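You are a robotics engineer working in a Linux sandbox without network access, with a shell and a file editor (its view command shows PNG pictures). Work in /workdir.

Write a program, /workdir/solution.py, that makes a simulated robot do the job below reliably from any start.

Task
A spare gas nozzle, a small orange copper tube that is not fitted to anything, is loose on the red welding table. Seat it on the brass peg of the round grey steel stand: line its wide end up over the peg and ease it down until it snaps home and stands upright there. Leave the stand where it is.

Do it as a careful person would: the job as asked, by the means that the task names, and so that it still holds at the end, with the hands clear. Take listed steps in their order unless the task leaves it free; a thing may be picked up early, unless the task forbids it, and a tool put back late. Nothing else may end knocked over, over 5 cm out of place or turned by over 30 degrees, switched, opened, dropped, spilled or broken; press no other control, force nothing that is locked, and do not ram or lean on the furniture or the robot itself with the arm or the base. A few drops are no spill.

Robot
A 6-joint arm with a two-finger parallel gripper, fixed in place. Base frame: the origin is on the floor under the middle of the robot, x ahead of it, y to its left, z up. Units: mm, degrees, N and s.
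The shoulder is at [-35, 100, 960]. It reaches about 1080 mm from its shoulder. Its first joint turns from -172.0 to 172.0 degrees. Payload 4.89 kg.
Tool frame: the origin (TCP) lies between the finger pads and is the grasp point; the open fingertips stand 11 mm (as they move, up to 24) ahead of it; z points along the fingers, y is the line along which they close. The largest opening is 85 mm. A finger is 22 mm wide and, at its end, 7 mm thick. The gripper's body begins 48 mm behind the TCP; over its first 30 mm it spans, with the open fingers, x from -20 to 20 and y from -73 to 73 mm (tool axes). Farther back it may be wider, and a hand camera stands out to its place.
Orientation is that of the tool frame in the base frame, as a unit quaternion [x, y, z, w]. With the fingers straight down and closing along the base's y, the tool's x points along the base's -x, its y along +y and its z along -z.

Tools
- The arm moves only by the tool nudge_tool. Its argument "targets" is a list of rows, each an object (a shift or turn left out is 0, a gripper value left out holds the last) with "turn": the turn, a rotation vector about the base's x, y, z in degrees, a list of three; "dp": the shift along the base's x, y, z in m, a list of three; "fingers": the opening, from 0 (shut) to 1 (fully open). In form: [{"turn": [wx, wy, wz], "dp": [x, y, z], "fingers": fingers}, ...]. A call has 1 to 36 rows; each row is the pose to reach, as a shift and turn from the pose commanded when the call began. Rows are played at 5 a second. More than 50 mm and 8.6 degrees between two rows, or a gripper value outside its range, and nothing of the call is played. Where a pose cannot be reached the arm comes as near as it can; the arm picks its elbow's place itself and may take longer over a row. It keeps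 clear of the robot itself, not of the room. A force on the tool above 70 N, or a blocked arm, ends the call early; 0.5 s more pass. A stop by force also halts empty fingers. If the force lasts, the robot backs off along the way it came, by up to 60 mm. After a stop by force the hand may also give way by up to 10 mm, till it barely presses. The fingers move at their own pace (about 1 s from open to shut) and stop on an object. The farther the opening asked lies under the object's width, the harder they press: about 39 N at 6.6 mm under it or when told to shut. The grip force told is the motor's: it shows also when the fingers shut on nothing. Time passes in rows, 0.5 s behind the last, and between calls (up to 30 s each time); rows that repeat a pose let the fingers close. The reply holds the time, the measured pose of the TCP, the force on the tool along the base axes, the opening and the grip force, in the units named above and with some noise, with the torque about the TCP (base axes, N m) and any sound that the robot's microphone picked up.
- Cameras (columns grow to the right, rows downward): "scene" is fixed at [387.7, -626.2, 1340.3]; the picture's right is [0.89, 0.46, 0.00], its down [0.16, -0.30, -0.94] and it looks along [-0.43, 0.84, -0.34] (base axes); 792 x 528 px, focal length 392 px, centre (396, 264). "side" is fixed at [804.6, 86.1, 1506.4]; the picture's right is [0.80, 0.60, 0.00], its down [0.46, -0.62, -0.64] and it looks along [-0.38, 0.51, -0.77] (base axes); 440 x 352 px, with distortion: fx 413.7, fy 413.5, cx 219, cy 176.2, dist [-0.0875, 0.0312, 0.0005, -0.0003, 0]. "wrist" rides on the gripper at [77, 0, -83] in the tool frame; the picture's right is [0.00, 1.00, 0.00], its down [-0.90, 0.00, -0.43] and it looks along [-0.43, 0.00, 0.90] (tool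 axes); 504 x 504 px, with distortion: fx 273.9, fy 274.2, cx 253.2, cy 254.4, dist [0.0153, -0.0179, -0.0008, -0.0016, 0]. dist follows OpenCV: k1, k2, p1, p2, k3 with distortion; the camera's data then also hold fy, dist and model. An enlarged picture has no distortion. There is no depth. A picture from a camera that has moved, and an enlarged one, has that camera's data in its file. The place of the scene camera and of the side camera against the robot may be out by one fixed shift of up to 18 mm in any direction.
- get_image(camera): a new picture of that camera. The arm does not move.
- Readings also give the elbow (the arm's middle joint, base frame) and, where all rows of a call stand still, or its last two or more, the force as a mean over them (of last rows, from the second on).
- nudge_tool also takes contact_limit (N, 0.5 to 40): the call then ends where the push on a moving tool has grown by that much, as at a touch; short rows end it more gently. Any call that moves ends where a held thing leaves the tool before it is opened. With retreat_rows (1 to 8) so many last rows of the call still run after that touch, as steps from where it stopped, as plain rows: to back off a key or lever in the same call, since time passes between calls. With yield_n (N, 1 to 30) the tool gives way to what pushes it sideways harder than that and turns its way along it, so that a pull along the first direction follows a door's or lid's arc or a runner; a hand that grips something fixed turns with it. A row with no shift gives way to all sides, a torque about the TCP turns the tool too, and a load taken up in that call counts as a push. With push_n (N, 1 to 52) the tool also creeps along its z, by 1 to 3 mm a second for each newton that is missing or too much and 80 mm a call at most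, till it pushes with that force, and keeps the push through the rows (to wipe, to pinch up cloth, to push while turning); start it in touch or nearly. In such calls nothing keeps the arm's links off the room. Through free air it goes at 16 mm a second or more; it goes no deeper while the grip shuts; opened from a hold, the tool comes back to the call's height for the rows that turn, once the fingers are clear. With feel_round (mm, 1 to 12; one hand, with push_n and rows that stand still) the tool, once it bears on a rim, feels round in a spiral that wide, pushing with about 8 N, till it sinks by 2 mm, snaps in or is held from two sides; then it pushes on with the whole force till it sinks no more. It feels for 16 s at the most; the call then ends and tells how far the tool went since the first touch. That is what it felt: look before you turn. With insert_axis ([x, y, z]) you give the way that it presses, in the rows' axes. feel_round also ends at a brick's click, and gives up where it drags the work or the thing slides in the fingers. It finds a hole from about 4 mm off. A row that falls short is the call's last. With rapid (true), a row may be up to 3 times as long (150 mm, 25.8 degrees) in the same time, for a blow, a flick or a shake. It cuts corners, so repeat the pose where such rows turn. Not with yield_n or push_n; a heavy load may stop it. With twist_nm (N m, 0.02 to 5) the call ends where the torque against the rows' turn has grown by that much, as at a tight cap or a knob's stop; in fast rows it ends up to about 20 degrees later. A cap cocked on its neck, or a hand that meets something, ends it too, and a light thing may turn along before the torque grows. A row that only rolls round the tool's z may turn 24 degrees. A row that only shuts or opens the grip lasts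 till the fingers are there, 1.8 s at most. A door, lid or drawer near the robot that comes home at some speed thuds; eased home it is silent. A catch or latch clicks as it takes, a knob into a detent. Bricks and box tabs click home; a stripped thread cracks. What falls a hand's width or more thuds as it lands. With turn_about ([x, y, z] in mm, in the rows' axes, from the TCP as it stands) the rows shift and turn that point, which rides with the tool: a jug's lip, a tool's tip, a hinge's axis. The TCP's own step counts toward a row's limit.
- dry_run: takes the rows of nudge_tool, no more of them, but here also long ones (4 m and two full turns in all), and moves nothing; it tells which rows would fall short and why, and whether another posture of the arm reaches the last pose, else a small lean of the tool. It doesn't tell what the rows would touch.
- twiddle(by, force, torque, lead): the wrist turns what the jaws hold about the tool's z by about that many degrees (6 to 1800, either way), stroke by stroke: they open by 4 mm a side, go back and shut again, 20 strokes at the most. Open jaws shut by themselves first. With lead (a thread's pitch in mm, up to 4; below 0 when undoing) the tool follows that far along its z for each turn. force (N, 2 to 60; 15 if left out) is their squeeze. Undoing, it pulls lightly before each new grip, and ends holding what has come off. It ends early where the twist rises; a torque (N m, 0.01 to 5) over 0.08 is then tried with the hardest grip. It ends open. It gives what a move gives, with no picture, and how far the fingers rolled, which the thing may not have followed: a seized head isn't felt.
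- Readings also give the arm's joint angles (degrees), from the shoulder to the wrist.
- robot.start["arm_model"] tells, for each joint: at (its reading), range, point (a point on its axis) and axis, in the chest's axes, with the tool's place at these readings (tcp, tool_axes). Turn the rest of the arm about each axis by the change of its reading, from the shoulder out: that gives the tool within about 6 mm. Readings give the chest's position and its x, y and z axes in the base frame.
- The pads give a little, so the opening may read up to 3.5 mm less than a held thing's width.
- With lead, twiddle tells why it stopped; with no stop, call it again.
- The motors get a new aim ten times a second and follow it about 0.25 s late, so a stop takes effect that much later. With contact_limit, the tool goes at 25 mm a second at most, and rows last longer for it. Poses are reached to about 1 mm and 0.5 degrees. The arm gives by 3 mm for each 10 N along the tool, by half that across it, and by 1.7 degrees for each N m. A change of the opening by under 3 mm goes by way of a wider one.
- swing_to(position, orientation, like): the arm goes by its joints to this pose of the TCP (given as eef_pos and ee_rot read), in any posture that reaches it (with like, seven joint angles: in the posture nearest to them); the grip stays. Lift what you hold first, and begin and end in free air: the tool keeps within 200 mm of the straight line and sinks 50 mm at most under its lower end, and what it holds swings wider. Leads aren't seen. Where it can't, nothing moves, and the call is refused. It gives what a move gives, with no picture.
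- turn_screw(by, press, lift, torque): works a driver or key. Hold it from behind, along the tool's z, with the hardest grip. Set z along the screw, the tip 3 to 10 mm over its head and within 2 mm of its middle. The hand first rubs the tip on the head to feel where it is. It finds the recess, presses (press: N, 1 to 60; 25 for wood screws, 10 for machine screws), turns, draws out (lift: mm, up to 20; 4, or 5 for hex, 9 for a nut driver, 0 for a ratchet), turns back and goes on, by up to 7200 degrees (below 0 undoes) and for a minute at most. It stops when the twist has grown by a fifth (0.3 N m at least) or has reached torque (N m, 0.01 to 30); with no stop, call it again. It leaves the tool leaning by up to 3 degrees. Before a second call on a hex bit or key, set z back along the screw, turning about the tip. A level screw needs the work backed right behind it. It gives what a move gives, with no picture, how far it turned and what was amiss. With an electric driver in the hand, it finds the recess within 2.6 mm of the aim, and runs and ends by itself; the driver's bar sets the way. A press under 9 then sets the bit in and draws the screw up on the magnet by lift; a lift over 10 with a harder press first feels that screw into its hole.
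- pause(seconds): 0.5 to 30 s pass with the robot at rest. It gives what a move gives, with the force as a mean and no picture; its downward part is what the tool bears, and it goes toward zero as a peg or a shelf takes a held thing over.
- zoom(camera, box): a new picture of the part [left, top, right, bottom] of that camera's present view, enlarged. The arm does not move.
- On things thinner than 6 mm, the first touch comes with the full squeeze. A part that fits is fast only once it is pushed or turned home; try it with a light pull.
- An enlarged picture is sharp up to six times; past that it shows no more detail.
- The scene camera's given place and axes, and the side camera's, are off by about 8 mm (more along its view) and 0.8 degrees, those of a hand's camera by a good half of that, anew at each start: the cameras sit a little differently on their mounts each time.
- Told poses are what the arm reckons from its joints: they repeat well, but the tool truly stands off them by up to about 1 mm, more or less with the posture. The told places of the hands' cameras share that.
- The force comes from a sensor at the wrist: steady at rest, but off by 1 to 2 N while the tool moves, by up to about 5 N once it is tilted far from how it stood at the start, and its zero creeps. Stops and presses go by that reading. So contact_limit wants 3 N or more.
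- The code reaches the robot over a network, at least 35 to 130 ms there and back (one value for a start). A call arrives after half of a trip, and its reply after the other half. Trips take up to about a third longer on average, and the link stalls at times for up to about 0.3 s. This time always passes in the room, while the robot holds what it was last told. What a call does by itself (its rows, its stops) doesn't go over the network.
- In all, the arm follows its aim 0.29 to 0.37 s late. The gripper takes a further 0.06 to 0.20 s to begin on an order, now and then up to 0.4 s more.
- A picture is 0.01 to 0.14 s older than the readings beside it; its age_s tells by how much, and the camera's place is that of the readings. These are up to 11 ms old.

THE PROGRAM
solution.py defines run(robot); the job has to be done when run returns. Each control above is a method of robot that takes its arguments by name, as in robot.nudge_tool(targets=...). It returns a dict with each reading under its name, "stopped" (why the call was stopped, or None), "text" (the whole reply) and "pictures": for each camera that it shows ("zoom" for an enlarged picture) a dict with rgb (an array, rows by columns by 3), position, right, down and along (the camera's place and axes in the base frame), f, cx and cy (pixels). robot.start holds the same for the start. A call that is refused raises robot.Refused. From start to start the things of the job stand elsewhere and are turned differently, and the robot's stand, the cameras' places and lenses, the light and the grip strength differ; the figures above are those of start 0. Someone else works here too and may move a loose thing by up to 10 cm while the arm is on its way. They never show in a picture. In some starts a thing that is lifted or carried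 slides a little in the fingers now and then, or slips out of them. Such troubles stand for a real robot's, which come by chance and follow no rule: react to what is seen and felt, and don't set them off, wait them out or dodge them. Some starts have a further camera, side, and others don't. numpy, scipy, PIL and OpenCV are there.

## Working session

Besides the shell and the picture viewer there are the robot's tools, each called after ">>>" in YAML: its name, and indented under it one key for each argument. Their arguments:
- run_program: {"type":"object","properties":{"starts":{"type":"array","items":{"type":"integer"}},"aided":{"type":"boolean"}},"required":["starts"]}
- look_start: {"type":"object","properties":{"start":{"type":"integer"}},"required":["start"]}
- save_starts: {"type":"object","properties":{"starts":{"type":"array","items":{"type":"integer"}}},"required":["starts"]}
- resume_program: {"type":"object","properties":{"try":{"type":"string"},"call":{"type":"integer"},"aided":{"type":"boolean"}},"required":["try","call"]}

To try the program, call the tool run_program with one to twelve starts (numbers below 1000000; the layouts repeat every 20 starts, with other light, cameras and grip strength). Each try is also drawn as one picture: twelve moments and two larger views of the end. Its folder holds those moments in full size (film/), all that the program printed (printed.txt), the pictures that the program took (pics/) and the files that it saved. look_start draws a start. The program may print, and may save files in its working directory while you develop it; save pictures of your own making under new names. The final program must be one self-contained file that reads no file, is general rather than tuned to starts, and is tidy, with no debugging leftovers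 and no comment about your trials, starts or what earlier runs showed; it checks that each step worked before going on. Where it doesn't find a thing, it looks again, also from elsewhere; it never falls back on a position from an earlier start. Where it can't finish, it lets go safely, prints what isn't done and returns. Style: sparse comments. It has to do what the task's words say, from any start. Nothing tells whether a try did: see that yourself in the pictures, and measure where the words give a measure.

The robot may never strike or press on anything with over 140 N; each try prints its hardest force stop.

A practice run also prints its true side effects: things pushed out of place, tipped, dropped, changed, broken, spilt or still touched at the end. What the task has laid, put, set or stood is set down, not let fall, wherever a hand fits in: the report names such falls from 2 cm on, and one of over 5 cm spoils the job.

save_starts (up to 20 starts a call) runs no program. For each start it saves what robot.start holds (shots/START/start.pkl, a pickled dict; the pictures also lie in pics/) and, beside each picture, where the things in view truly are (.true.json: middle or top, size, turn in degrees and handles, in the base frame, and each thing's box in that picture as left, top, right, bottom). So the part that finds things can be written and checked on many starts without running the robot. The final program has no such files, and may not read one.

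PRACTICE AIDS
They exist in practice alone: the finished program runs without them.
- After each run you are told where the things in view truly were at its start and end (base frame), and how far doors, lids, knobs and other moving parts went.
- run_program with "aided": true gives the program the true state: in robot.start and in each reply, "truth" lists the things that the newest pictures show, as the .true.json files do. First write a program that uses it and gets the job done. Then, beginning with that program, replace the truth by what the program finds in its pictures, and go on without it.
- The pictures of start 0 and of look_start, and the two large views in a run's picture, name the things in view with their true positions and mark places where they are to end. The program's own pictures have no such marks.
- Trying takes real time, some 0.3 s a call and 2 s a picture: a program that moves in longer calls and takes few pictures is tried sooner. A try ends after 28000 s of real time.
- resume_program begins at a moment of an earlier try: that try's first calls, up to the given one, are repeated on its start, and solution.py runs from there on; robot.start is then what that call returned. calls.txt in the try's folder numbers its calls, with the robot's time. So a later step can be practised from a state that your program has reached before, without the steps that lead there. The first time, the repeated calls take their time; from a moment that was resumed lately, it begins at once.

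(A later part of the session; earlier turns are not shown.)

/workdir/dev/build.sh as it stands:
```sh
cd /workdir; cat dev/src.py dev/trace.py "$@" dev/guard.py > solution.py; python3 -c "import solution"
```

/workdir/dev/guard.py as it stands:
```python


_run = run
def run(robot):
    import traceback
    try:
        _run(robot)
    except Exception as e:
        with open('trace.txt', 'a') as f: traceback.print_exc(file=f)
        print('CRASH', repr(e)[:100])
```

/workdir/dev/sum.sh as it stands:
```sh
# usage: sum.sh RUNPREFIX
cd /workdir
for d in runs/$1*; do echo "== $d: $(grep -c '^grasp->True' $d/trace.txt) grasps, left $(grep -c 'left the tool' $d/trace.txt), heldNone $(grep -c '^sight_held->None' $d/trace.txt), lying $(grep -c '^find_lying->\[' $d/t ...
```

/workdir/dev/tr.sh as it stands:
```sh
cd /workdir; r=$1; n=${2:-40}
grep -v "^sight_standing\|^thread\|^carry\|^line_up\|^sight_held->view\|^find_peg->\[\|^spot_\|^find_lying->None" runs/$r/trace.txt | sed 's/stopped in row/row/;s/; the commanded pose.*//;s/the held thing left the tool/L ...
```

>>> run_program:
  starts: [0,1,2,3,4,5,6,7,8,9,10,11]

```text
start 0: the program ran to its end; ended at 126 s after 70 calls; force stops 0; side effects: none; picture: runs/019_start0/film.png
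truly, at the start (base frame, mm): nozzle stand middle [648.0, 497.0, 777.0], turned -4.0 degrees
truly, at the end (base frame, mm): nozzle stand middle [647.0, 497.0, 777.0], turned -4.0 degrees; new gas nozzle middle [648.0, 497.0, 808.0], turned -20.0 degrees
disc
The nozzle is seated on the peg.

start 1: the program ran to its end; ended at 79 s after 57 calls; force stops 0; side effects: none; picture: runs/019_start1/film.png
truly, at the start (base frame, mm): nozzle stand middle [631.0, 564.0, 777.0], turned -88.0 degrees
truly, at the end (base frame, mm): nozzle stand middle [631.0, 564.0, 777.0], turned -88.0 degrees; new gas nozzle middle [631.0, 564.0, 808.0], turned -40.0 degrees
stand
The nozzle is seated on the peg.

start 2: the program ran to its end; ended at 262 s after 158 calls; force stops 0; side effects: none; picture: runs/019_start2/film.png
truly, at the start (base frame, mm): nozzle stand middle [634.0, 499.0, 777.0], turned -179.0 degrees
truly, at the end (base frame, mm): nozzle stand middle [635.0, 499.0, 777.0], turned -179.0 degrees; new gas nozzle middle [634.0, 499.0, 808.0], turned 19.0 degrees
beside
The nozzle is seated on the peg.

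start 3: the program ran to its end; ended at 104 s after 74 calls; force stops 0; side effects: none; picture: runs/019_start3/film.png
truly, at the start (base frame, mm): nozzle stand middle [716.0, 538.0, 777.0], turned -61.0 degrees; thin test plate middle [530.0, 675.0, 769.0], turned -50.0 degrees; thick test plate middle [531.0, 668.0, 762.0], turned -42.0 degrees; welded test plate middle [547.0, 681.0, 774.0], turned -7.0 degrees; steel base plate middle [430.0, 725.0, 754.0], turned -45.0 degrees
truly, at the end (base frame, mm): nozzle stand middle [716.0, 538.0, 777.0], turned -61.0 degrees; new gas nozzle middle [716.0, 538.0, 808.0], turned -19.0 degrees; welded test plate middle [547.0, 681.0, 774.0], turned -7.0 degrees; thin test plate middle [530.0, 675.0, 769.0], turned -50.0 degrees; thick test plate middle [531.0, 668.0, 762.0], turned -42.0 degrees; steel base plate middle [430.0, 725.0, 754.0], turned -45.0 degrees
truly, parts that move: torch trigger slides from 0 (shut) to 5 (open) mm: -0 at the start, -0 to -0 on the way, -0 at the end
stand
The nozzle is seated on the peg.

start 4: the program ran to its end; ended at 112 s after 75 calls; force stops 0; side effects: none; picture: runs/019_start4/film.png
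truly, at the start (base frame, mm): nozzle stand middle [467.0, 588.0, 777.0], turned 146.0 degrees
truly, at the end (base frame, mm): nozzle stand middle [467.0, 588.0, 777.0], turned 146.0 degrees; new gas nozzle middle [467.0, 588.0, 808.0], turned -70.0 degrees
disc
The nozzle is seated on the peg.

start 5: the program ran to its end; ended at 92 s after 63 calls; force stops 0; side effects: none; picture: runs/019_start5/film.png
truly, at the start (base frame, mm): nozzle stand middle [595.0, 672.0, 777.0], turned 5.0 degrees
truly, at the end (base frame, mm): nozzle stand middle [595.0, 672.0, 777.0], turned 5.0 degrees; new gas nozzle middle [595.0, 672.0, 809.0], turned -33.0 degrees; thick test plate middle [531.0, 1022.0, 762.0], turned -42.0 degrees; thin test plate middle [530.0, 1028.0, 769.0], turned -50.0 degrees; welded test plate middle [547.0, 1035.0, 774.0], turned -7.0 degrees
loose
The nozzle is seated on the peg.

start 6: the program ran to its end; ended at 82 s after 59 calls; force stops 0; side effects: none; picture: runs/019_start6/film.png
truly, at the start (base frame, mm): nozzle stand middle [794.0, 672.0, 777.0], turned 153.0 degrees; new gas nozzle middle [742.0, 460.0, 785.0], turned -45.0 degrees
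truly, at the end (base frame, mm): nozzle stand middle [794.0, 672.0, 777.0], turned 153.0 degrees; new gas nozzle middle [794.0, 672.0, 808.0], turned -41.0 degrees; welded test plate middle [547.0, 964.0, 774.0], turned -7.0 degrees
stand
The nozzle is seated on the peg.

start 7: the program ran to its end; ended at 81 s after 55 calls; force stops 0; side effects: none; picture: runs/019_start7/film.png
truly, at the start (base frame, mm): nozzle stand middle [436.0, 818.0, 777.0], turned -63.0 degrees
truly, at the end (base frame, mm): nozzle stand middle [436.0, 818.0, 777.0], turned -63.0 degrees; new gas nozzle middle [436.0, 818.0, 808.0], turned -28.0 degrees; thin test plate middle [495.0, 1063.0, 769.0], turned -50.0 degrees; thick test plate middle [496.0, 1057.0, 762.0], turned -42.0 degrees; welded test plate middle [511.0, 1070.0, 774.0], turned -7.0 degrees; steel base plate middle [395.0, 1114.0, 754.0], turned -45.0 degrees; tacked steel tee middle [375.0, 1184.0, 786.0], turned -45.0 degrees
moved
The nozzle is seated on the peg.

start 8: the program ran to its end; ended at 95 s after 68 calls; force stops 0; side effects: none; picture: runs/019_start8/film.png
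truly, at the start (base frame, mm): nozzle stand middle [697.0, 474.0, 777.0], turned -122.0 degrees
truly, at the end (base frame, mm): nozzle stand middle [698.0, 474.0, 777.0], turned -122.0 degrees; new gas nozzle middle [698.0, 474.0, 808.0], turned -52.0 degrees
loose
The nozzle is seated on the peg.

start 9: the program ran to its end; ended at 127 s after 70 calls; force stops 0; side effects: none; picture: runs/019_start9/film.png
truly, at the start (base frame, mm): nozzle stand middle [711.0, 682.0, 777.0], turned 139.0 degrees
truly, at the end (base frame, mm): nozzle stand middle [711.0, 682.0, 777.0], turned 139.0 degrees; new gas nozzle middle [711.0, 682.0, 808.0], turned 21.0 degrees
disc
The nozzle is seated on the peg.

start 10: the program ran to its end; ended at 91 s after 61 calls; force stops 0; side effects: none; picture: runs/019_start10/film.png
truly, at the start (base frame, mm): nozzle stand middle [793.0, 433.0, 777.0], turned -10.0 degrees; new gas nozzle middle [742.0, 177.0, 785.0], turned -45.0 degrees
truly, at the end (base frame, mm): nozzle stand middle [794.0, 432.0, 777.0], turned -10.0 degrees; new gas nozzle middle [794.0, 432.0, 809.0], turned -29.0 degrees; welded test plate middle [546.0, 681.0, 774.0], turned -7.0 degrees; thick test plate middle [531.0, 668.0, 762.0], turned -42.0 degrees; thin test plate middle [530.0, 675.0, 769.0], turned -50.0 degrees
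loose
The nozzle is seated on the peg.

start 11: the program ran to its end; ended at 93 s after 65 calls; force stops 0; side effects: none; picture: runs/019_start11/film.png
truly, at the start (base frame, mm): nozzle stand middle [641.0, 584.0, 777.0], turned -144.0 degrees
truly, at the end (base frame, mm): nozzle stand middle [641.0, 584.0, 777.0], turned -144.0 degrees; new gas nozzle middle [641.0, 584.0, 808.0], turned -35.0 degrees
loose
The nozzle is seated on the peg.
```

```bash
cd /workdir && sh dev/sum.sh 019; for s in 5 8 10 11 2 0; do echo "--- $s"; sh dev/tr.sh 019_start$s 40; done
```

```text
== runs/019_start0: 2 grasps, left 0, heldNone 0, lying 0, graspFalse 0, enterFalse 0, pegNone 0, seatedFalse 0, calFalse 0, snap 1
== runs/019_start1: 1 grasps, left 0, heldNone 0, lying 0, graspFalse 0, enterFalse 0, pegNone 1, seatedFalse 0, calFalse 0, snap 1
== runs/019_start10: 2 grasps, left 0, heldNone 0, lying 0, graspFalse 0, enterFalse 0, pegNone 0, seatedFalse 1, calFalse 0, snap 1
== runs/019_start11: 2 grasps, left 0, heldNone 0, lying 0, graspFalse 0, enterFalse 0, pegNone 0, seatedFalse 1, calFalse 0, snap 1
== runs/019_start2: 7 grasps, left 2, heldNone 1, lying 2, graspFalse 0, enterFalse 0, pegNone 0, seatedFalse 0, calFalse 0, snap 1
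== runs/019_start3: 1 grasps, left 0, heldNone 0, lying 0, graspFalse 0, enterFalse 0, pegNone 1, seatedFalse 0, calFalse 0, snap 1
== runs/019_start4: 2 grasps, left 0, heldNone 0, lying 0, graspFalse 0, enterFalse 0, pegNone 0, seatedFalse 0, calFalse 0, snap 1
== runs/019_start5: 2 grasps, left 0, heldNone 0, lying 0, graspFalse 0, enterFalse 0, pegNone 0, seatedFalse 1, calFalse 0, snap 1
== runs/019_start6: 1 grasps, left 0, heldNone 0, lying 0, graspFalse 0, enterFalse 0, pegNone 1, seatedFalse 0, calFalse 0, snap 1
== runs/019_start7: 1 grasps, left 0, heldNone 0, lying 0, graspFalse 0, enterFalse 0, pegNone 0, seatedFalse 0, calFalse 0, snap 1
== runs/019_start8: 2 grasps, left 0, heldNone 0, lying 0, graspFalse 0, enterFalse 0, pegNone 0, seatedFalse 1, calFalse 0, snap 1
== runs/019_start9: 2 grasps, left 0, heldNone 0, lying 0, graspFalse 0, enterFalse 0, pegNone 0, seatedFalse 0, calFalse 0, snap 1
--- 5
HOOK loose
calibrate->True [[594. 672.6 772.9] [-1.6 5. 4.2] 44.0]
grasp->True [[740. 530.6 782.2] [14. 43.9 0.1] 55 20.4 38.4 [[ 26.5 -0.5 -26.7] [-22. -0.6 23.8]
enter->True [10.0 [0.0 -1.0 -1.4]]
HOOK let go [594.4 670.8 826.5]
put_down->None [592.3 672.9 863.9] [593.3 672.7 793.9]] [14.1 44. 0.2] [-0.6 -0.6 -1.5] 55.3]
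seated->False [-1.6 5.3 19.7]
grasp->True [[594.8 672.8 825.9] [14.4 44. 0.1] 55 20.4 38.3 [[ 28.5 -3.8 -23.8] [-20.1 -3.9 26.5]
  ! 79.6 [594.5 671.8 805.6] 20.4 STOP ['heard: snap']
press->None [31.6 snap [-2.3 -2.9 -0.8]]
seated->True [-0.8 0.4 0.2]
--- 8
HOOK loose
calibrate->True [[698.8 473.6 772.7] [-0.8 -0.4 -4.3] 40.8]
grasp->True [[744.1 529. 782.2] [13.7 40.8 -0.3] 55 20.3 27.7 [[ 24.3 -0.1 -28.1] [-21.5 0.2 24.8]
enter->True [8.8 [-2.8 1.1 -2.3]]
HOOK let go [697.3 474.6 827.4]
put_down->None [698.9 473.7 865. ] [699. 473.9 795. ]] [13.6 40.7 0.3] [-2.3 1.2 -1.6] 55.3]
seated->False [ 0.7 7.4 19.2]
grasp->True [[698.6 474.5 825.1] [14. 40.7 -0. ] 55 20.3 27.6 [[ 28.4 -3.8 -24.1] [-17.2 -3.7 28.9]
  ! 79.3 [698.  473.9 817.5] 20.3 STOP []
  ! 82.6 [698.1 473.5 802.4] 19.9 STOP ['heard: snap']
press->None [34.5 snap [-5.0 0.4 -1.2]]
seated->True [0.4 0.1 0.1]
--- 10
HOOK loose
calibrate->True [[794.8 432.4 773.8] [ 4.8 -1.8 -1.5] 43.9]
grasp->True [[743.6 176.6 783.4] [13.7 43.8 -0.3] 55 19.5 28.8 [[ 25.6 0.1 -26.6] [-22.8 0.3 23.9]
enter->True [9.5 [1.3 0.6 -1.3]]
HOOK let go [794.1 433.3 828.2]
put_down->None [794.8 432.3 865.3] [795.3 432.6 795.3]] [14.3 44.2 -0.1] [1.7 0.7 -1.1] 55.0]
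seated->False [-4.3 -2.1 20.1]
grasp->True [[795. 432.4 826.8] [13.8 44.1 -0.3] 55 19.5 29.2 [[ 22.6 -1.4 -29.8] [-26.2 -1.1 20.4]
  ! 78.6 [795.5 433.1 807.1] 19.5 STOP ['heard: snap']
press->None [30.6 snap [2.1 1.3 0.3]]
seated->True [-0.4 -0.4 0.5]
--- 11
HOOK loose
calibrate->True [[640.3 581.9 773.2] [-5. 1.8 -6.2] 39.7]
grasp->True [[777. 493.3 783.2] [13.9 39.9 -0.1] 55 20.9 33.6 [[ 23.5 0.2 -28.3] [-21.4 0.4 25.4]
enter->True [10.3 [1.6 -0.7 0.3]]
HOOK let go [640.3 582.  826.6]
put_down->None [640.4 582.2 863.6] [640.2 581.6 793.6]] [14.3 39.5 0.2] [0.5 0.0 0.0] 55.6]
seated->False [ 0.3 0.4 20.1]
grasp->True [[640.2 581.8 826.7] [14. 40.1 -0. ] 55 20.9 34.2 [[ 24.2 -0.2 -27.9] [-20.9 -0.2 25.6]
  ! 80.9 [640.1 581.5 806.6] 20.9 STOP ['heard: snap']
press->None [30.9 snap [0.9 0.0 1.4]]
seated->True [0.2 0. 0.2]
--- 2
HOOK beside
calibrate->True [[633.2 499.3 773.1] [-0.6 1.7 -0.6] 42.7]
grasp->True [[811.5 531.8 782.6] [13.8 42.5 0.1] 55 20.9 33.0 [[ 25. -0.2 -27.7] [-22.3 -0.2 23.9]
HOOK let go [664.5 550.5 786.9]
put_down->None [662.5 551.3 824.5] [663.5 551.6 754.5]] [12.5 43. -0.2] [0.2 -0.4 0.0] 55.2]
grasp->True [[663.2 551.5 783.8] [13.8 42.6 -0.5] 55 20.4 32.8 [[ 24.5 -0.6 -26.9] [-22.8 -0.1 24.7]
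sight_held->None [ 24.5 -0.6 -26.9] [-22.8 -0.1 24.7]] mouth [662.8 551.7 824. ] tilt 0.0]
  ! 89.5 [700.1 599.9 818.1] 19.2 STOP []
put_down->None [699.4 600.1 854.5] [700.1 599.8 784.5]] [14.3 42.7 0.3] [-0.2 -0.3 0.8] 19.2]
grasp->True [[698. 601.2 783.2] [14.2 42.6 0.4] 55 19.7 32.1 [[ 25. 0.8 -26.9] [-22.4 0.4 24.6]
  ! 115.1 [698.  601.2 857.7] 0.0 STOP ['row 8: LEFT
put_down->None [698.6 601. 894.4] [698.6 601.1 824.4]] [14.2 42.6 0.4] [-0.1 -0.6 -0.1] 0.0]
find_lying->[[674.8 536.7 760.5] [692.6 604.4 760.5]] 
grasp->True [[684.6 572.8 779.1] [32.7 20.1 0.1] 40 20.9 32.7 [[-41.5 -0.3 4.5] [ 24.2 -0.3 28.6]
  ! 143.2 [699.9 602.5 779.2] 20.9 STOP []
put_down->None [707.5 565.9 760.6] [692.8 634.3 760.7]] [58.9 20.2 0.3] [0.1 0.5 1.4] 20.9]
find_lying->[[706.9 567.5 760.5] [692.3 636. 760.5]] 
grasp->True [[701.1 592. 778.3] [58.9 47.2 -0.3] 45 20.9 32.6 [[-30.1 0.7 -6.4] [ 17.4 0.5 45. ]
  ! 177.8 [687.8 612.1 793.9] 20.9 STOP []
put_down->None [700.3 599.4 819. ] [700.2 599.5 749. ]] [ 88.1 -42.7 0.1] [-0.2 -1.1 0.0] 20.9]
grasp->True [[698.4 599.4 783.2] [13.9 42.4 -0.4] 55 20.4 32.7 [[ 25. -0.7 -27.4] [-22.2 -0.3 24.3]
  ! 205.5 [698.  599.3 856.7] 0.0 STOP ['row 8: LEFT
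put_down->None [697.6 599.5 893.7] [697.6 599.5 823.7]] [13.9 42.4 -0.4] [0.1 -0.5 -0.1] 0.0]
grasp->True [[694.9 598. 783.4] [14.4 42.7 0.5] 55 19.7 32.5 [[ 25. 0. -26.9] [-22.5 -0.5 24.5]
enter->True [9.5 [-0.6 -0.6 0.1]]
  ! 250.2 [635.5 500.5 807.6] 19.7 STOP ['heard: snap']
press->None [30.6 snap [0.5 -0.1 1.3]]
seated->True [-1.1 -0.4 0.3]
--- 0
HOOK disc
calibrate->True [[647.3 496.4 773.5] [2.4 3.7 4.2] 45.5]
grasp->True [[742.9 530.9 783.4] [45.2 45.5 -0.3] 55 20.7 38.9 [[ 26.8 -0.5 -26. ] [-23.1 -0.2 23.1]
HOOK let go [672.1 498.6 812.2]
put_down->None [672.6 498.2 849.6] [672.1 498.2 779.6]] [14.6 45.6 -0.1] [3.6 0.2 1.4] 55.1]
grasp->True [[672.1 496.2 806.8] [320.1 45.9 -0.2] 55 20.0 38.9 [[ 26.5 -0.4 -25.8] [-23.8 -0.2 22.9]
enter->True [9.9 [4.8 0.4 0.8]]
  ! 112.9 [647.7 497.1 807. ] 20.0 STOP ['heard: snap']
press->None [30.7 snap [3.3 0.4 2.9]]
seated->True [0.9 0.2 0.2]
```

```bash
cd /workdir && sh dev/build.sh && echo ok
```

```text
ok
```

>>> run_program:
  starts: [100,101,102,103,104,105,106,107,108,109,110,111]

```text
start 100: the program ran to its end; ended at 65 s after 46 calls; force stops 0; side effects: none; picture: runs/020_start100/film.png
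truly, at the start (base frame, mm): nozzle stand middle [648.0, 496.0, 777.0], turned -4.0 degrees
truly, at the end (base frame, mm): nozzle stand middle [648.0, 497.0, 777.0], turned -4.0 degrees; new gas nozzle middle [648.0, 497.0, 808.0], turned -74.0 degrees
The nozzle is seated on the peg.

start 101: the program ran to its end; ended at 63 s after 44 calls; force stops 0; side effects: none; picture: runs/020_start101/film.png
truly, at the start (base frame, mm): nozzle stand middle [631.0, 565.0, 777.0], turned -88.0 degrees
truly, at the end (base frame, mm): nozzle stand middle [631.0, 565.0, 777.0], turned -88.0 degrees; new gas nozzle middle [630.0, 564.0, 808.0], turned -39.0 degrees
The nozzle is seated on the peg.

start 102: the program ran to its end; ended at 66 s after 45 calls; force stops 0; side effects: none; picture: runs/020_start102/film.png
truly, at the start (base frame, mm): nozzle stand middle [634.0, 499.0, 777.0], turned -179.0 degrees
truly, at the end (base frame, mm): nozzle stand middle [634.0, 499.0, 777.0], turned -179.0 degrees; new gas nozzle middle [634.0, 499.0, 808.0], turned -39.0 degrees
The nozzle is seated on the peg.

start 103: the program ran to its end; ended at 76 s after 51 calls; force stops 0; side effects: none; picture: runs/020_start103/film.png
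truly, at the start (base frame, mm): nozzle stand middle [716.0, 538.0, 777.0], turned -61.0 degrees; new gas nozzle middle [742.0, 177.0, 785.0], turned -45.0 degrees
truly, at the end (base frame, mm): nozzle stand middle [716.0, 538.0, 777.0], turned -61.0 degrees; new gas nozzle middle [716.0, 539.0, 808.0], turned -19.0 degrees; welded test plate middle [546.0, 681.0, 774.0], turned -7.0 degrees; thin test plate middle [530.0, 675.0, 769.0], turned -50.0 degrees; thick test plate middle [531.0, 668.0, 762.0], turned -42.0 degrees; steel base plate middle [430.0, 726.0, 754.0], turned -45.0 degrees
The nozzle is seated on the peg.

start 104: the program ran to its end; ended at 74 s after 53 calls; force stops 0; side effects: none; picture: runs/020_start104/film.png
truly, at the start (base frame, mm): nozzle stand middle [466.0, 588.0, 777.0], turned 146.0 degrees
truly, at the end (base frame, mm): nozzle stand middle [466.0, 588.0, 777.0], turned 146.0 degrees; new gas nozzle middle [466.0, 588.0, 808.0], turned -28.0 degrees
The nozzle is seated on the peg.

start 105: the program ran to its end; ended at 69 s after 48 calls; force stops 0; side effects: none; picture: runs/020_start105/film.png
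truly, at the start (base frame, mm): nozzle stand middle [595.0, 672.0, 777.0], turned 5.0 degrees
truly, at the end (base frame, mm): nozzle stand middle [595.0, 672.0, 777.0], turned 5.0 degrees; new gas nozzle middle [595.0, 672.0, 808.0], turned -41.0 degrees; thick test plate middle [531.0, 1022.0, 762.0], turned -42.0 degrees; thin test plate middle [530.0, 1028.0, 769.0], turned -50.0 degrees; welded test plate middle [547.0, 1035.0, 774.0], turned -7.0 degrees
The nozzle is seated on the peg.

start 106: the program ran to its end; ended at 69 s after 47 calls; force stops 0; side effects: none; picture: runs/020_start106/film.png
truly, at the start (base frame, mm): nozzle stand middle [794.0, 672.0, 777.0], turned 153.0 degrees
truly, at the end (base frame, mm): nozzle stand middle [795.0, 673.0, 777.0], turned 153.0 degrees; new gas nozzle middle [795.0, 673.0, 808.0], turned -37.0 degrees; welded test plate middle [547.0, 964.0, 774.0], turned -7.0 degrees
The nozzle is seated on the peg.

start 107: the program ran to its end; ended at 71 s after 49 calls; force stops 0; side effects: none; picture: runs/020_start107/film.png
truly, at the start (base frame, mm): nozzle stand middle [436.0, 818.0, 777.0], turned -63.0 degrees
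truly, at the end (base frame, mm): nozzle stand middle [436.0, 818.0, 777.0], turned -63.0 degrees; new gas nozzle middle [436.0, 818.0, 808.0], turned -23.0 degrees; thin test plate middle [495.0, 1063.0, 769.0], turned -50.0 degrees; thick test plate middle [496.0, 1057.0, 762.0], turned -42.0 degrees; welded test plate middle [511.0, 1070.0, 774.0], turned -7.0 degrees; steel base plate middle [395.0, 1114.0, 754.0], turned -45.0 degrees; tacked steel tee middle [375.0, 1184.0, 786.0], turned -45.0 degrees
The nozzle is seated on the peg.

start 108: the program ran to its end; ended at 68 s after 48 calls; force stops 0; side effects: none; picture: runs/020_start108/film.png
truly, at the start (base frame, mm): nozzle stand middle [697.0, 474.0, 777.0], turned -122.0 degrees
truly, at the end (base frame, mm): nozzle stand middle [697.0, 474.0, 777.0], turned -122.0 degrees; new gas nozzle middle [697.0, 474.0, 808.0], turned -46.0 degrees
The nozzle is seated on the peg.

start 109: the program ran to its end; ended at 69 s after 45 calls; force stops 0; side effects: none; picture: runs/020_start109/film.png
truly, at the start (base frame, mm): nozzle stand middle [711.0, 682.0, 777.0], turned 139.0 degrees
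truly, at the end (base frame, mm): nozzle stand middle [711.0, 682.0, 777.0], turned 139.0 degrees; new gas nozzle middle [711.0, 682.0, 808.0], turned -37.0 degrees; welded test plate middle [547.0, 1035.0, 774.0], turned -7.0 degrees
The nozzle is seated on the peg.

start 110: the program ran to its end; ended at 74 s after 55 calls; force stops 0; side effects: none; picture: runs/020_start110/film.png
truly, at the start (base frame, mm): nozzle stand middle [793.0, 433.0, 777.0], turned -10.0 degrees; steel base plate middle [430.0, 725.0, 754.0], turned -45.0 degrees; thin test plate middle [530.0, 675.0, 769.0], turned -50.0 degrees; thick test plate middle [531.0, 668.0, 762.0], turned -42.0 degrees; welded test plate middle [547.0, 681.0, 774.0], turned -7.0 degrees; tacked steel tee middle [410.0, 795.0, 786.0], turned -45.0 degrees
truly, at the end (base frame, mm): nozzle stand middle [793.0, 433.0, 777.0], turned -10.0 degrees; new gas nozzle middle [793.0, 433.0, 808.0], turned -28.0 degrees; welded test plate middle [547.0, 681.0, 774.0], turned -7.0 degrees; thick test plate middle [531.0, 668.0, 762.0], turned -42.0 degrees; thin test plate middle [530.0, 675.0, 769.0], turned -50.0 degrees
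The nozzle is seated on the peg.

start 111: the program ran to its end; ended at 70 s after 49 calls; force stops 0; side effects: none; picture: runs/020_start111/film.png
truly, at the start (base frame, mm): nozzle stand middle [641.0, 583.0, 777.0], turned -144.0 degrees
truly, at the end (base frame, mm): nozzle stand middle [642.0, 584.0, 777.0], turned -144.0 degrees; new gas nozzle middle [642.0, 583.0, 808.0], turned -47.0 degrees
The nozzle is seated on the peg.
```

>>> run_program:
  starts: [112,113,114,115,116,117,118,119,126,133,129,127]

```text
start 112: the program ran to its end; ended at 142 s after 82 calls; force stops 0; side effects: none; picture: runs/021_start112/film.png
truly, at the start (base frame, mm): nozzle stand middle [610.0, 691.0, 777.0], turned 146.0 degrees
truly, at the end (base frame, mm): nozzle stand middle [610.0, 691.0, 777.0], turned 146.0 degrees; new gas nozzle middle [610.0, 691.0, 808.0], turned -37.0 degrees; thick test plate middle [531.0, 1022.0, 762.0], turned -42.0 degrees; welded test plate middle [547.0, 1035.0, 774.0], turned -7.0 degrees; thin test plate middle [530.0, 1028.0, 769.0], turned -50.0 degrees
The nozzle is seated on the peg.

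start 113: the program ran to its end; ended at 63 s after 45 calls; force stops 0; side effects: none; picture: runs/021_start113/film.png
truly, at the start (base frame, mm): nozzle stand middle [845.0, 640.0, 777.0], turned 142.0 degrees
truly, at the end (base frame, mm): nozzle stand middle [845.0, 640.0, 777.0], turned 142.0 degrees; new gas nozzle middle [845.0, 640.0, 808.0], turned -41.0 degrees
The nozzle is seated on the peg.

start 114: the program ran to its end; ended at 65 s after 46 calls; force stops 0; side effects: none; picture: runs/021_start114/film.png
truly, at the start (base frame, mm): nozzle stand middle [633.0, 504.0, 777.0], turned 10.0 degrees
truly, at the end (base frame, mm): nozzle stand middle [633.0, 504.0, 777.0], turned 10.0 degrees; new gas nozzle middle [633.0, 504.0, 808.0], turned -38.0 degrees
The nozzle is seated on the peg.

start 115: the program ran to its end; ended at 67 s after 48 calls; force stops 0; side effects: none; picture: runs/021_start115/film.png
truly, at the start (base frame, mm): nozzle stand middle [580.0, 543.0, 777.0], turned 156.0 degrees
truly, at the end (base frame, mm): nozzle stand middle [580.0, 543.0, 777.0], turned 155.0 degrees; new gas nozzle middle [580.0, 543.0, 808.0], turned -40.0 degrees
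The nozzle is seated on the peg.

start 116: the program ran to its end; ended at 64 s after 46 calls; force stops 0; side effects: none; picture: runs/021_start116/film.png
truly, at the start (base frame, mm): nozzle stand middle [645.0, 641.0, 777.0], turned 52.0 degrees
truly, at the end (base frame, mm): nozzle stand middle [645.0, 641.0, 777.0], turned 52.0 degrees; new gas nozzle middle [645.0, 641.0, 808.0], turned -38.0 degrees
The nozzle is seated on the peg.

start 117: the program ran to its end; ended at 63 s after 45 calls; force stops 0; side effects: none; picture: runs/021_start117/film.png
truly, at the start (base frame, mm): nozzle stand middle [722.0, 624.0, 777.0], turned 127.0 degrees
truly, at the end (base frame, mm): nozzle stand middle [723.0, 624.0, 777.0], turned 127.0 degrees; new gas nozzle middle [723.0, 624.0, 808.0], turned -43.0 degrees
The nozzle is seated on the peg.

start 118: the program ran to its end; ended at 66 s after 45 calls; force stops 0; side effects: none; picture: runs/021_start118/film.png
truly, at the start (base frame, mm): nozzle stand middle [538.0, 548.0, 777.0], turned -111.0 degrees; new gas nozzle middle [742.0, 530.0, 785.0], turned -45.0 degrees
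truly, at the end (base frame, mm): nozzle stand middle [538.0, 548.0, 777.0], turned -111.0 degrees; new gas nozzle middle [538.0, 548.0, 808.0], turned -34.0 degrees
The nozzle is seated on the peg.

start 119: the program ran to its end; ended at 66 s after 47 calls; force stops 0; side effects: none; picture: runs/021_start119/film.png
truly, at the start (base frame, mm): nozzle stand middle [512.0, 509.0, 777.0], turned 50.0 degrees; new gas nozzle middle [707.0, 495.0, 785.0], turned -45.0 degrees
truly, at the end (base frame, mm): nozzle stand middle [512.0, 509.0, 777.0], turned 49.0 degrees; new gas nozzle middle [512.0, 509.0, 808.0], turned -38.0 degrees
The nozzle is seated on the peg.

start 126: the program ran to its end; ended at 96 s after 61 calls; force stops 0; side effects: none; picture: runs/021_start126/film.png
truly, at the start (base frame, mm): nozzle stand middle [794.0, 673.0, 777.0], turned 153.0 degrees
truly, at the end (base frame, mm): nozzle stand middle [794.0, 673.0, 777.0], turned 153.0 degrees; new gas nozzle middle [794.0, 673.0, 808.0], turned -51.0 degrees; welded test plate middle [546.0, 964.0, 774.0], turned -7.0 degrees
The nozzle is seated on the peg.

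start 133: the program ran to its end; ended at 63 s after 43 calls; force stops 0; side effects: none; picture: runs/021_start133/film.png
truly, at the start (base frame, mm): nozzle stand middle [845.0, 640.0, 777.0], turned 142.0 degrees
truly, at the end (base frame, mm): nozzle stand middle [845.0, 640.0, 777.0], turned 142.0 degrees; new gas nozzle middle [845.0, 640.0, 808.0], turned -55.0 degrees
The nozzle is seated on the peg.

start 129: the program ran to its end; ended at 65 s after 48 calls; force stops 0; side effects: none; picture: runs/021_start129/film.png
truly, at the start (base frame, mm): nozzle stand middle [711.0, 682.0, 777.0], turned 139.0 degrees
truly, at the end (base frame, mm): nozzle stand middle [711.0, 682.0, 777.0], turned 139.0 degrees; new gas nozzle middle [711.0, 682.0, 808.0], turned -37.0 degrees; welded test plate middle [547.0, 1035.0, 774.0], turned -7.0 degrees
The nozzle is seated on the peg.

start 127: the program ran to its end; ended at 74 s after 50 calls; force stops 0; side effects: none; picture: runs/021_start127/film.png
truly, at the start (base frame, mm): nozzle stand middle [436.0, 818.0, 777.0], turned -63.0 degrees
truly, at the end (base frame, mm): nozzle stand middle [437.0, 818.0, 777.0], turned -63.0 degrees; new gas nozzle middle [437.0, 819.0, 808.0], turned -24.0 degrees; thin test plate middle [495.0, 1063.0, 769.0], turned -50.0 degrees; thick test plate middle [496.0, 1057.0, 762.0], turned -42.0 degrees; welded test plate middle [511.0, 1070.0, 774.0], turned -7.0 degrees; steel base plate middle [395.0, 1114.0, 754.0], turned -45.0 degrees; tacked steel tee middle [375.0, 1184.0, 786.0], turned -45.0 degrees
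The nozzle is seated on the peg.
```

```bash
cd /workdir && sh dev/sum.sh 020; sh dev/sum.sh 021; sh dev/tr.sh 021_start112; sh dev/tr.sh 021_start126; cat runs/020_start104/trace.txt | cut -c1-150 | head -16; cat runs/020_start110/trace.txt | cut -c1-150 | head -22
```

```text
== runs/020_start100: 1 grasps, left 0, heldNone 0, lying 0, graspFalse 0, enterFalse 0, pegNone 0, seatedFalse 0, calFalse 0, snap 1
== runs/020_start101: 1 grasps, left 0, heldNone 0, lying 0, graspFalse 0, enterFalse 0, pegNone 0, seatedFalse 0, calFalse 0, snap 1
== runs/020_start102: 1 grasps, left 0, heldNone 0, lying 0, graspFalse 0, enterFalse 0, pegNone 0, seatedFalse 0, calFalse 0, snap 1
== runs/020_start103: 1 grasps, left 0, heldNone 0, lying 0, graspFalse 0, enterFalse 0, pegNone 0, seatedFalse 0, calFalse 0, snap 1
== runs/020_start104: 1 grasps, left 0, heldNone 0, lying 0, graspFalse 0, enterFalse 0, pegNone 0, seatedFalse 0, calFalse 0, snap 1
== runs/020_start105: 1 grasps, left 0, heldNone 0, lying 0, graspFalse 0, enterFalse 0, pegNone 0, seatedFalse 0, calFalse 0, snap 1
== runs/020_start106: 1 grasps, left 0, heldNone 0, lying 0, graspFalse 0, enterFalse 0, pegNone 0, seatedFalse 0, calFalse 0, snap 1
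== runs/020_start107: 1 grasps, left 0, heldNone 0, lying 0, graspFalse 0, enterFalse 0, pegNone 0, seatedFalse 0, calFalse 0, snap 1
== runs/020_start108: 1 grasps, left 0, heldNone 0, lying 0, graspFalse 0, enterFalse 0, pegNone 0, seatedFalse 0, calFalse 0, snap 1
== runs/020_start109: 1 grasps, left 0, heldNone 0, lying 0, graspFalse 0, enterFalse 0, pegNone 0, seatedFalse 0, calFalse 0, snap 1
== runs/020_start110: 1 grasps, left 0, heldNone 0, lying 0, graspFalse 0, enterFalse 0, pegNone 0, seatedFalse 0, calFalse 0, snap 1
== runs/020_start111: 1 grasps, left 0, heldNone 0, lying 0, graspFalse 0, enterFalse 0, pegNone 0, seatedFalse 0, calFalse 0, snap 1
== runs/021_start112: 3 grasps, left 1, heldNone 0, lying 1, graspFalse 0, enterFalse 0, pegNone 0, seatedFalse 0, calFalse 0, snap 1
== runs/021_start113: 1 grasps, left 0, heldNone 0, lying 0, graspFalse 0, enterFalse 0, pegNone 0, seatedFalse 0, calFalse 0, snap 1
== runs/021_start114: 1 grasps, left 0, heldNone 0, lying 0, graspFalse 0, enterFalse 0, pegNone 0, seatedFalse 0, calFalse 0, snap 1
== runs/021_start115: 1 grasps, left 0, heldNone 0, lying 0, graspFalse 0, enterFalse 0, pegNone 0, seatedFalse 0, calFalse 0, snap 1
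== runs/021_start116: 1 grasps, left 0, heldNone 0, lying 0, graspFalse 0, enterFalse 0, pegNone 0, seatedFalse 0, calFalse 0, snap 1
== runs/021_start117: 1 grasps, left 0, heldNone 0, lying 0, graspFalse 0, enterFalse 0, pegNone 0, seatedFalse 0, calFalse 0, snap 1
== runs/021_start118: 1 grasps, left 0, heldNone 0, lying 0, graspFalse 0, enterFalse 0, pegNone 0, seatedFalse 0, calFalse 0, snap 1
== runs/021_start119: 1 grasps, left 0, heldNone 0, lying 0, graspFalse 0, enterFalse 0, pegNone 0, seatedFalse 0, calFalse 0, snap 1
== runs/021_start126: 2 grasps, left 1, heldNone 0, lying 0, graspFalse 0, enterFalse 0, pegNone 0, seatedFalse 0, calFalse 0, snap 1
== runs/021_start127: 1 grasps, left 0, heldNone 0, lying 0, graspFalse 0, enterFalse 0, pegNone 0, seatedFalse 0, calFalse 0, snap 1
== runs/021_start129: 1 grasps, left 0, heldNone 0, lying 0, graspFalse 0, enterFalse 0, pegNone 0, seatedFalse 0, calFalse 0, snap 1
== runs/021_start133: 1 grasps, left 0, heldNone 0, lying 0, graspFalse 0, enterFalse 0, pegNone 0, seatedFalse 0, calFalse 0, snap 1
calibrate->True [[609.7 690.7 772.5] [-4. 0.1 4.5] 43.4]
grasp->True [[742.9 530. 782.4] [14.7 43.4 0.4] 55 20.4 30.6 [[ 25.2 0.1 -27.2] [-22.9 -0.2 23.6]
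  ! 38.6 [689.7 597.8 856.3] 0.0 STOP ['heard: thud', 'row 8: LEFT
put_down->None [689.7 597.2 893.4] [689.7 597.5 823.4]] [14.4 43.5 0.2] [0.2 1.8 0.5] 0.0]
find_lying->[[681.6 564.3 759.9] [746.8 589.8 759.9]] 
grasp->True [[704.3 574.8 776.7] [332.9 46.7 0.1] 45 20.7 30.6 [[-29.3 0.1 -6.6] [ 18.8 0.5 44.4]
  ! 77.5 [711.5 567.4 795.2] 20.7 STOP []
put_down->None [700.3 580. 820. ] [700.1 579.6 750. ]] [270. -43.2 0.1] [-0.8 1.6 3.0] 20.7]
grasp->True [[701.1 579. 782.3] [13.6 43.4 -0. ] 55 20.7 31.0 [[ 25.5 -0.2 -26.9] [-22.6 -0.2 24. ]
enter->True [9.8 [1.4 2.2 1.3]]
  ! 129.9 [610.2 691.1 814. ] 20.4 STOP ['heard: snap']
press->None [30.4 snap [0.3 2.0 1.8]]
seated->True [ 0. -0.4 0.1]
calibrate->True [[794.3 671.5 773. ] [ -0.8 -6.7 -12.5] 39.0]
grasp->True [[742. 459.1 782.7] [13.9 39.1 0.1] 55 20.7 25.4 [[ 23.3 -0.1 -29.1] [-20.8 -0.1 25.3]
  ! 41.1 [742.1 458.9 856.6] 0.0 STOP ['row 8: LEFT
put_down->None [741.9 458.8 893.9] [741.9 458.8 823.9]] [13.9 39.1 0.1] [-3.1 1.2 -0.7] 0.0]
grasp->True [[735.4 468.5 783.5] [13.7 38.5 0. ] 55 19.9 25.4 [[ 22.8 0.3 -28.3] [-20.8 0.3 26.4]
enter->True [9.4 [-3.0 1.8 0.6]]
  ! 83.4 [793.4 672.6 806.4] 19.9 STOP ['heard: snap']
press->None [30.8 snap [-2.2 2.3 1.5]]
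seated->True [-0.5 -0.6 -0. ]
spot_stands->[] 
spot_stands->[[464.3 587.9 773. ]] 
calibrate->True [[465.3 587.8 773. ] [ 0.4 -0.3 2.9] 44.3]
spot_nozzles->[] 
spot_nozzles->[] 
spot_nozzles->[[711.3 528.2 785. ]] 
sight_standing->[[740.7 530.2 819.6] [740.7 530.2 749.6]] 
sight_standing->[[741.3 529.8 820.1] [741.3 529.8 750.1]] 
sight_standing->[[741.6 529.7 819.7] [741.6 529.7 749.7]] 
grasp->True [[742.3 529.7 783.1] [13.9 44.2 -0.4] 55 20.3 44.8 [[ 25.2 -0.7 -26.5] [-23.6 -0.4 23.7]]]
sight_held->view [[[ 25.5 -0. -26.6] [-23.2 0. 23.7]] mouth [742. 529.9 823.8] tilt 0.3]
sight_held->view [[[ 25.5 -0.2 -26.8] [-23.3 -0.3 23.5]] mouth [528.1 574.5 824.7] tilt 0.5]
sight_held->view [[[ 25.4 -0.6 -26.2] [-23.4 -0.7 24. ]] mouth [465.4 588.1 823.8] tilt 0.3]
carry->True 
sight_held->view [[[ 25.3 -0.4 -26.2] [-23.5 -0.5 24.1]] mouth [465.6 588. 823.7] tilt 0.3]
find_peg->[465.5 587.8 804. ] 
spot_stands->[[781.2 434.9 773. ] [749.2 432.9 773. ]] 
calibrate->True [[793.9 433. 774.1] [ 5.4 2.9 -3.4] 43.4]
spot_nozzles->[[738.5 197.9 786.1]] 
sight_standing->[[743.1 176.9 820.7] [743.1 176.9 750.7]] 
sight_standing->[[743.4 176.5 821.1] [743.4 176.5 751.1]] 
sight_standing->[[744.1 176. 821. ] [744.1 176. 751. ]] 
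grasp->True [[744.3 176.2 783.9] [13.6 43.5 -0. ] 55 19.6 20.8 [[ 25.4 0. -27.1] [-22.8 0.1 23.7]]]
sight_held->view [[[ 25.5 1.9 -27.2] [-22.8 1.1 23.5]] mouth [744.3 175.2 824.9] tilt 0.8]
sight_held->view [[[ 25.5 1.7 -27.4] [-22.7 0.8 23.3]] mouth [780.9 368.9 825.2] tilt 1.0]
sight_held->view [[[ 25.4 2. -27.7] [-22.8 1.1 23. ]] mouth [794.3 433.3 825.2] tilt 0.7]
carry->True 
sight_held->view [[[ 25.4 2.2 -27.8] [-22.9 1.3 23. ]] mouth [794.4 433.1 825.2] tilt 0.7]
find_peg->[794.2 432.8 805.1] 
sight_held->view [[[ 25. 2.2 -27.6] [-23.2 1.3 23.1]] mouth [793.7 433.7 809.9] tilt 0.7]
find_peg->[794.5 432.7 805.1] 
sight_held->view [[[ 25. 2.4 -27.4] [-23.2 1.5 23.4]] mouth [795. 433.5 810.2] tilt 0.7]
find_peg->[794.6 432.5 805.1] 
sight_held->view [[[ 25.4 2.2 -27.6] [-22.9 1.3 23.2]] mouth [795. 432.7 809.8] tilt 0.7]
find_peg->[794.4 432.7 805.1] 
line_up->True 
enter->True [9.2 [0.5 1.3 -1.8]]
thread->True 
```

View /workdir/runs/021_start112/film.png

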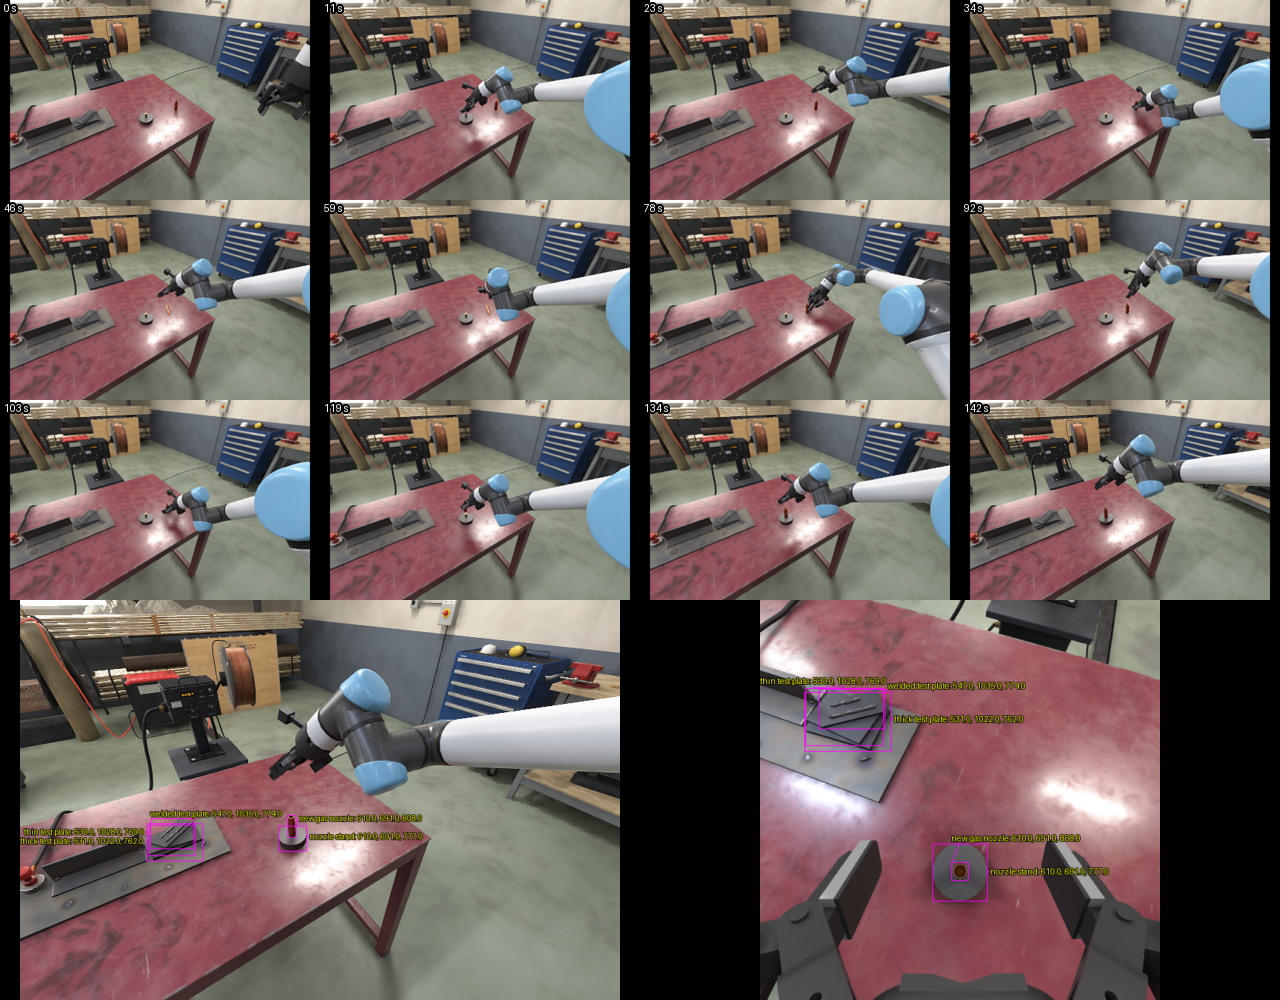

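>>> run_program:
  starts: [200,201,202,203,204,205,206,207,208,209,210,211]

```text
start 200: the program ran to its end; ended at 71 s after 50 calls; force stops 0; side effects: none; picture: runs/022_start200/film.png
truly, at the start (base frame, mm): nozzle stand middle [648.0, 496.0, 777.0], turned -4.0 degrees
truly, at the end (base frame, mm): nozzle stand middle [648.0, 496.0, 777.0], turned -4.0 degrees; new gas nozzle middle [648.0, 496.0, 808.0], turned -44.0 degrees
The nozzle is seated on the peg.

start 201: the program ran to its end; ended at 65 s after 45 calls; force stops 0; side effects: none; picture: runs/022_start201/film.png
truly, at the start (base frame, mm): nozzle stand middle [631.0, 565.0, 777.0], turned -88.0 degrees
truly, at the end (base frame, mm): nozzle stand middle [630.0, 565.0, 777.0], turned -88.0 degrees; new gas nozzle middle [630.0, 565.0, 808.0], turned -39.0 degrees
The nozzle is seated on the peg.

start 202: the program ran to its end; ended at 73 s after 51 calls; force stops 0; side effects: none; picture: runs/022_start202/film.png
truly, at the start (base frame, mm): nozzle stand middle [634.0, 499.0, 777.0], turned -179.0 degrees
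truly, at the end (base frame, mm): nozzle stand middle [634.0, 498.0, 777.0], turned -179.0 degrees; new gas nozzle middle [634.0, 498.0, 808.0], turned -40.0 degrees
The nozzle is seated on the peg.

start 203: the program ran to its end; ended at 182 s after 113 calls; force stops 0; side effects: none; picture: runs/022_start203/film.png
truly, at the start (base frame, mm): nozzle stand middle [716.0, 538.0, 777.0], turned -61.0 degrees; steel base plate middle [430.0, 725.0, 754.0], turned -45.0 degrees; thin test plate middle [530.0, 675.0, 769.0], turned -50.0 degrees; thick test plate middle [531.0, 668.0, 762.0], turned -42.0 degrees; welded test plate middle [547.0, 681.0, 774.0], turned -7.0 degrees
truly, at the end (base frame, mm): nozzle stand middle [716.0, 538.0, 777.0], turned -61.0 degrees; new gas nozzle middle [716.0, 538.0, 808.0], turned -19.0 degrees; welded test plate middle [547.0, 681.0, 774.0], turned -7.0 degrees; thin test plate middle [530.0, 675.0, 769.0], turned -50.0 degrees; thick test plate middle [531.0, 668.0, 762.0], turned -42.0 degrees; steel base plate middle [430.0, 725.0, 754.0], turned -45.0 degrees
truly, parts that move: torch trigger slides from 0 (shut) to 5 (open) mm: -0 at the start, -0 to -0 on the way, -0 at the end
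The nozzle is seated on the peg.

start 204: the program ran to its end; ended at 76 s after 49 calls; force stops 0; side effects: none; picture: runs/022_start204/film.png
truly, at the start (base frame, mm): nozzle stand middle [466.0, 588.0, 777.0], turned 146.0 degrees
truly, at the end (base frame, mm): nozzle stand middle [467.0, 588.0, 777.0], turned 146.0 degrees; new gas nozzle middle [466.0, 588.0, 808.0], turned -28.0 degrees
The nozzle is seated on the peg.

start 205: the program ran to its end; ended at 62 s after 43 calls; force stops 0; side effects: none; picture: runs/022_start205/film.png
truly, at the start (base frame, mm): nozzle stand middle [595.0, 672.0, 777.0], turned 5.0 degrees
truly, at the end (base frame, mm): nozzle stand middle [595.0, 672.0, 777.0], turned 5.0 degrees; new gas nozzle middle [595.0, 672.0, 808.0], turned -32.0 degrees; thick test plate middle [531.0, 1022.0, 762.0], turned -42.0 degrees; thin test plate middle [530.0, 1028.0, 769.0], turned -50.0 degrees; welded test plate middle [547.0, 1035.0, 774.0], turned -7.0 degrees
The nozzle is seated on the peg.

start 206: the program ran to its end; ended at 67 s after 45 calls; force stops 0; side effects: none; picture: runs/022_start206/film.png
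truly, at the start (base frame, mm): nozzle stand middle [794.0, 672.0, 777.0], turned 153.0 degrees; new gas nozzle middle [742.0, 460.0, 785.0], turned -45.0 degrees
truly, at the end (base frame, mm): nozzle stand middle [794.0, 672.0, 777.0], turned 153.0 degrees; new gas nozzle middle [794.0, 672.0, 808.0], turned -37.0 degrees; welded test plate middle [547.0, 964.0, 774.0], turned -7.0 degrees
The nozzle is seated on the peg.

start 207: the program ran to its end; ended at 75 s after 51 calls; force stops 0; side effects: none; picture: runs/022_start207/film.png
truly, at the start (base frame, mm): nozzle stand middle [436.0, 818.0, 777.0], turned -63.0 degrees
truly, at the end (base frame, mm): nozzle stand middle [436.0, 818.0, 777.0], turned -63.0 degrees; new gas nozzle middle [436.0, 818.0, 808.0], turned -29.0 degrees; thin test plate middle [495.0, 1064.0, 769.0], turned -50.0 degrees; thick test plate middle [495.0, 1057.0, 762.0], turned -42.0 degrees; welded test plate middle [511.0, 1070.0, 774.0], turned -7.0 degrees; steel base plate middle [394.0, 1115.0, 754.0], turned -45.0 degrees; tacked steel tee middle [374.0, 1184.0, 786.0], turned -45.0 degrees
The nozzle is seated on the peg.

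start 208: the program ran to its end; ended at 67 s after 49 calls; force stops 0; side effects: none; picture: runs/022_start208/film.png
truly, at the start (base frame, mm): nozzle stand middle [697.0, 474.0, 777.0], turned -122.0 degrees; new gas nozzle middle [742.0, 530.0, 785.0], turned -45.0 degrees
truly, at the end (base frame, mm): nozzle stand middle [697.0, 474.0, 777.0], turned -122.0 degrees; new gas nozzle middle [697.0, 474.0, 808.0], turned -47.0 degrees
The nozzle is seated on the peg.

start 209: the program ran to its end; ended at 271 s after 145 calls; force stops 0; side effects: none; picture: runs/022_start209/film.png
truly, at the start (base frame, mm): nozzle stand middle [711.0, 682.0, 777.0], turned 139.0 degrees
truly, at the end (base frame, mm): nozzle stand middle [711.0, 683.0, 777.0], turned 139.0 degrees; new gas nozzle middle [711.0, 683.0, 808.0], turned -62.0 degrees; welded test plate middle [547.0, 1035.0, 774.0], turned -7.0 degrees
The nozzle is seated on the peg.

start 210: the program ran to its end; ended at 125 s after 78 calls; force stops 0; side effects: none; picture: runs/022_start210/film.png
truly, at the start (base frame, mm): nozzle stand middle [793.0, 433.0, 777.0], turned -10.0 degrees
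truly, at the end (base frame, mm): nozzle stand middle [793.0, 433.0, 777.0], turned -10.0 degrees; new gas nozzle middle [793.0, 433.0, 808.0], turned 1.0 degrees; welded test plate middle [547.0, 681.0, 774.0], turned -7.0 degrees; thick test plate middle [531.0, 668.0, 762.0], turned -42.0 degrees; thin test plate middle [530.0, 675.0, 769.0], turned -50.0 degrees
The nozzle is seated on the peg.

start 211: the program ran to its end; ended at 66 s after 46 calls; force stops 0; side effects: none; picture: runs/022_start211/film.png
truly, at the start (base frame, mm): nozzle stand middle [641.0, 584.0, 777.0], turned -144.0 degrees
truly, at the end (base frame, mm): nozzle stand middle [641.0, 584.0, 777.0], turned -144.0 degrees; new gas nozzle middle [641.0, 584.0, 808.0], turned -34.0 degrees
The nozzle is seated on the peg.
```

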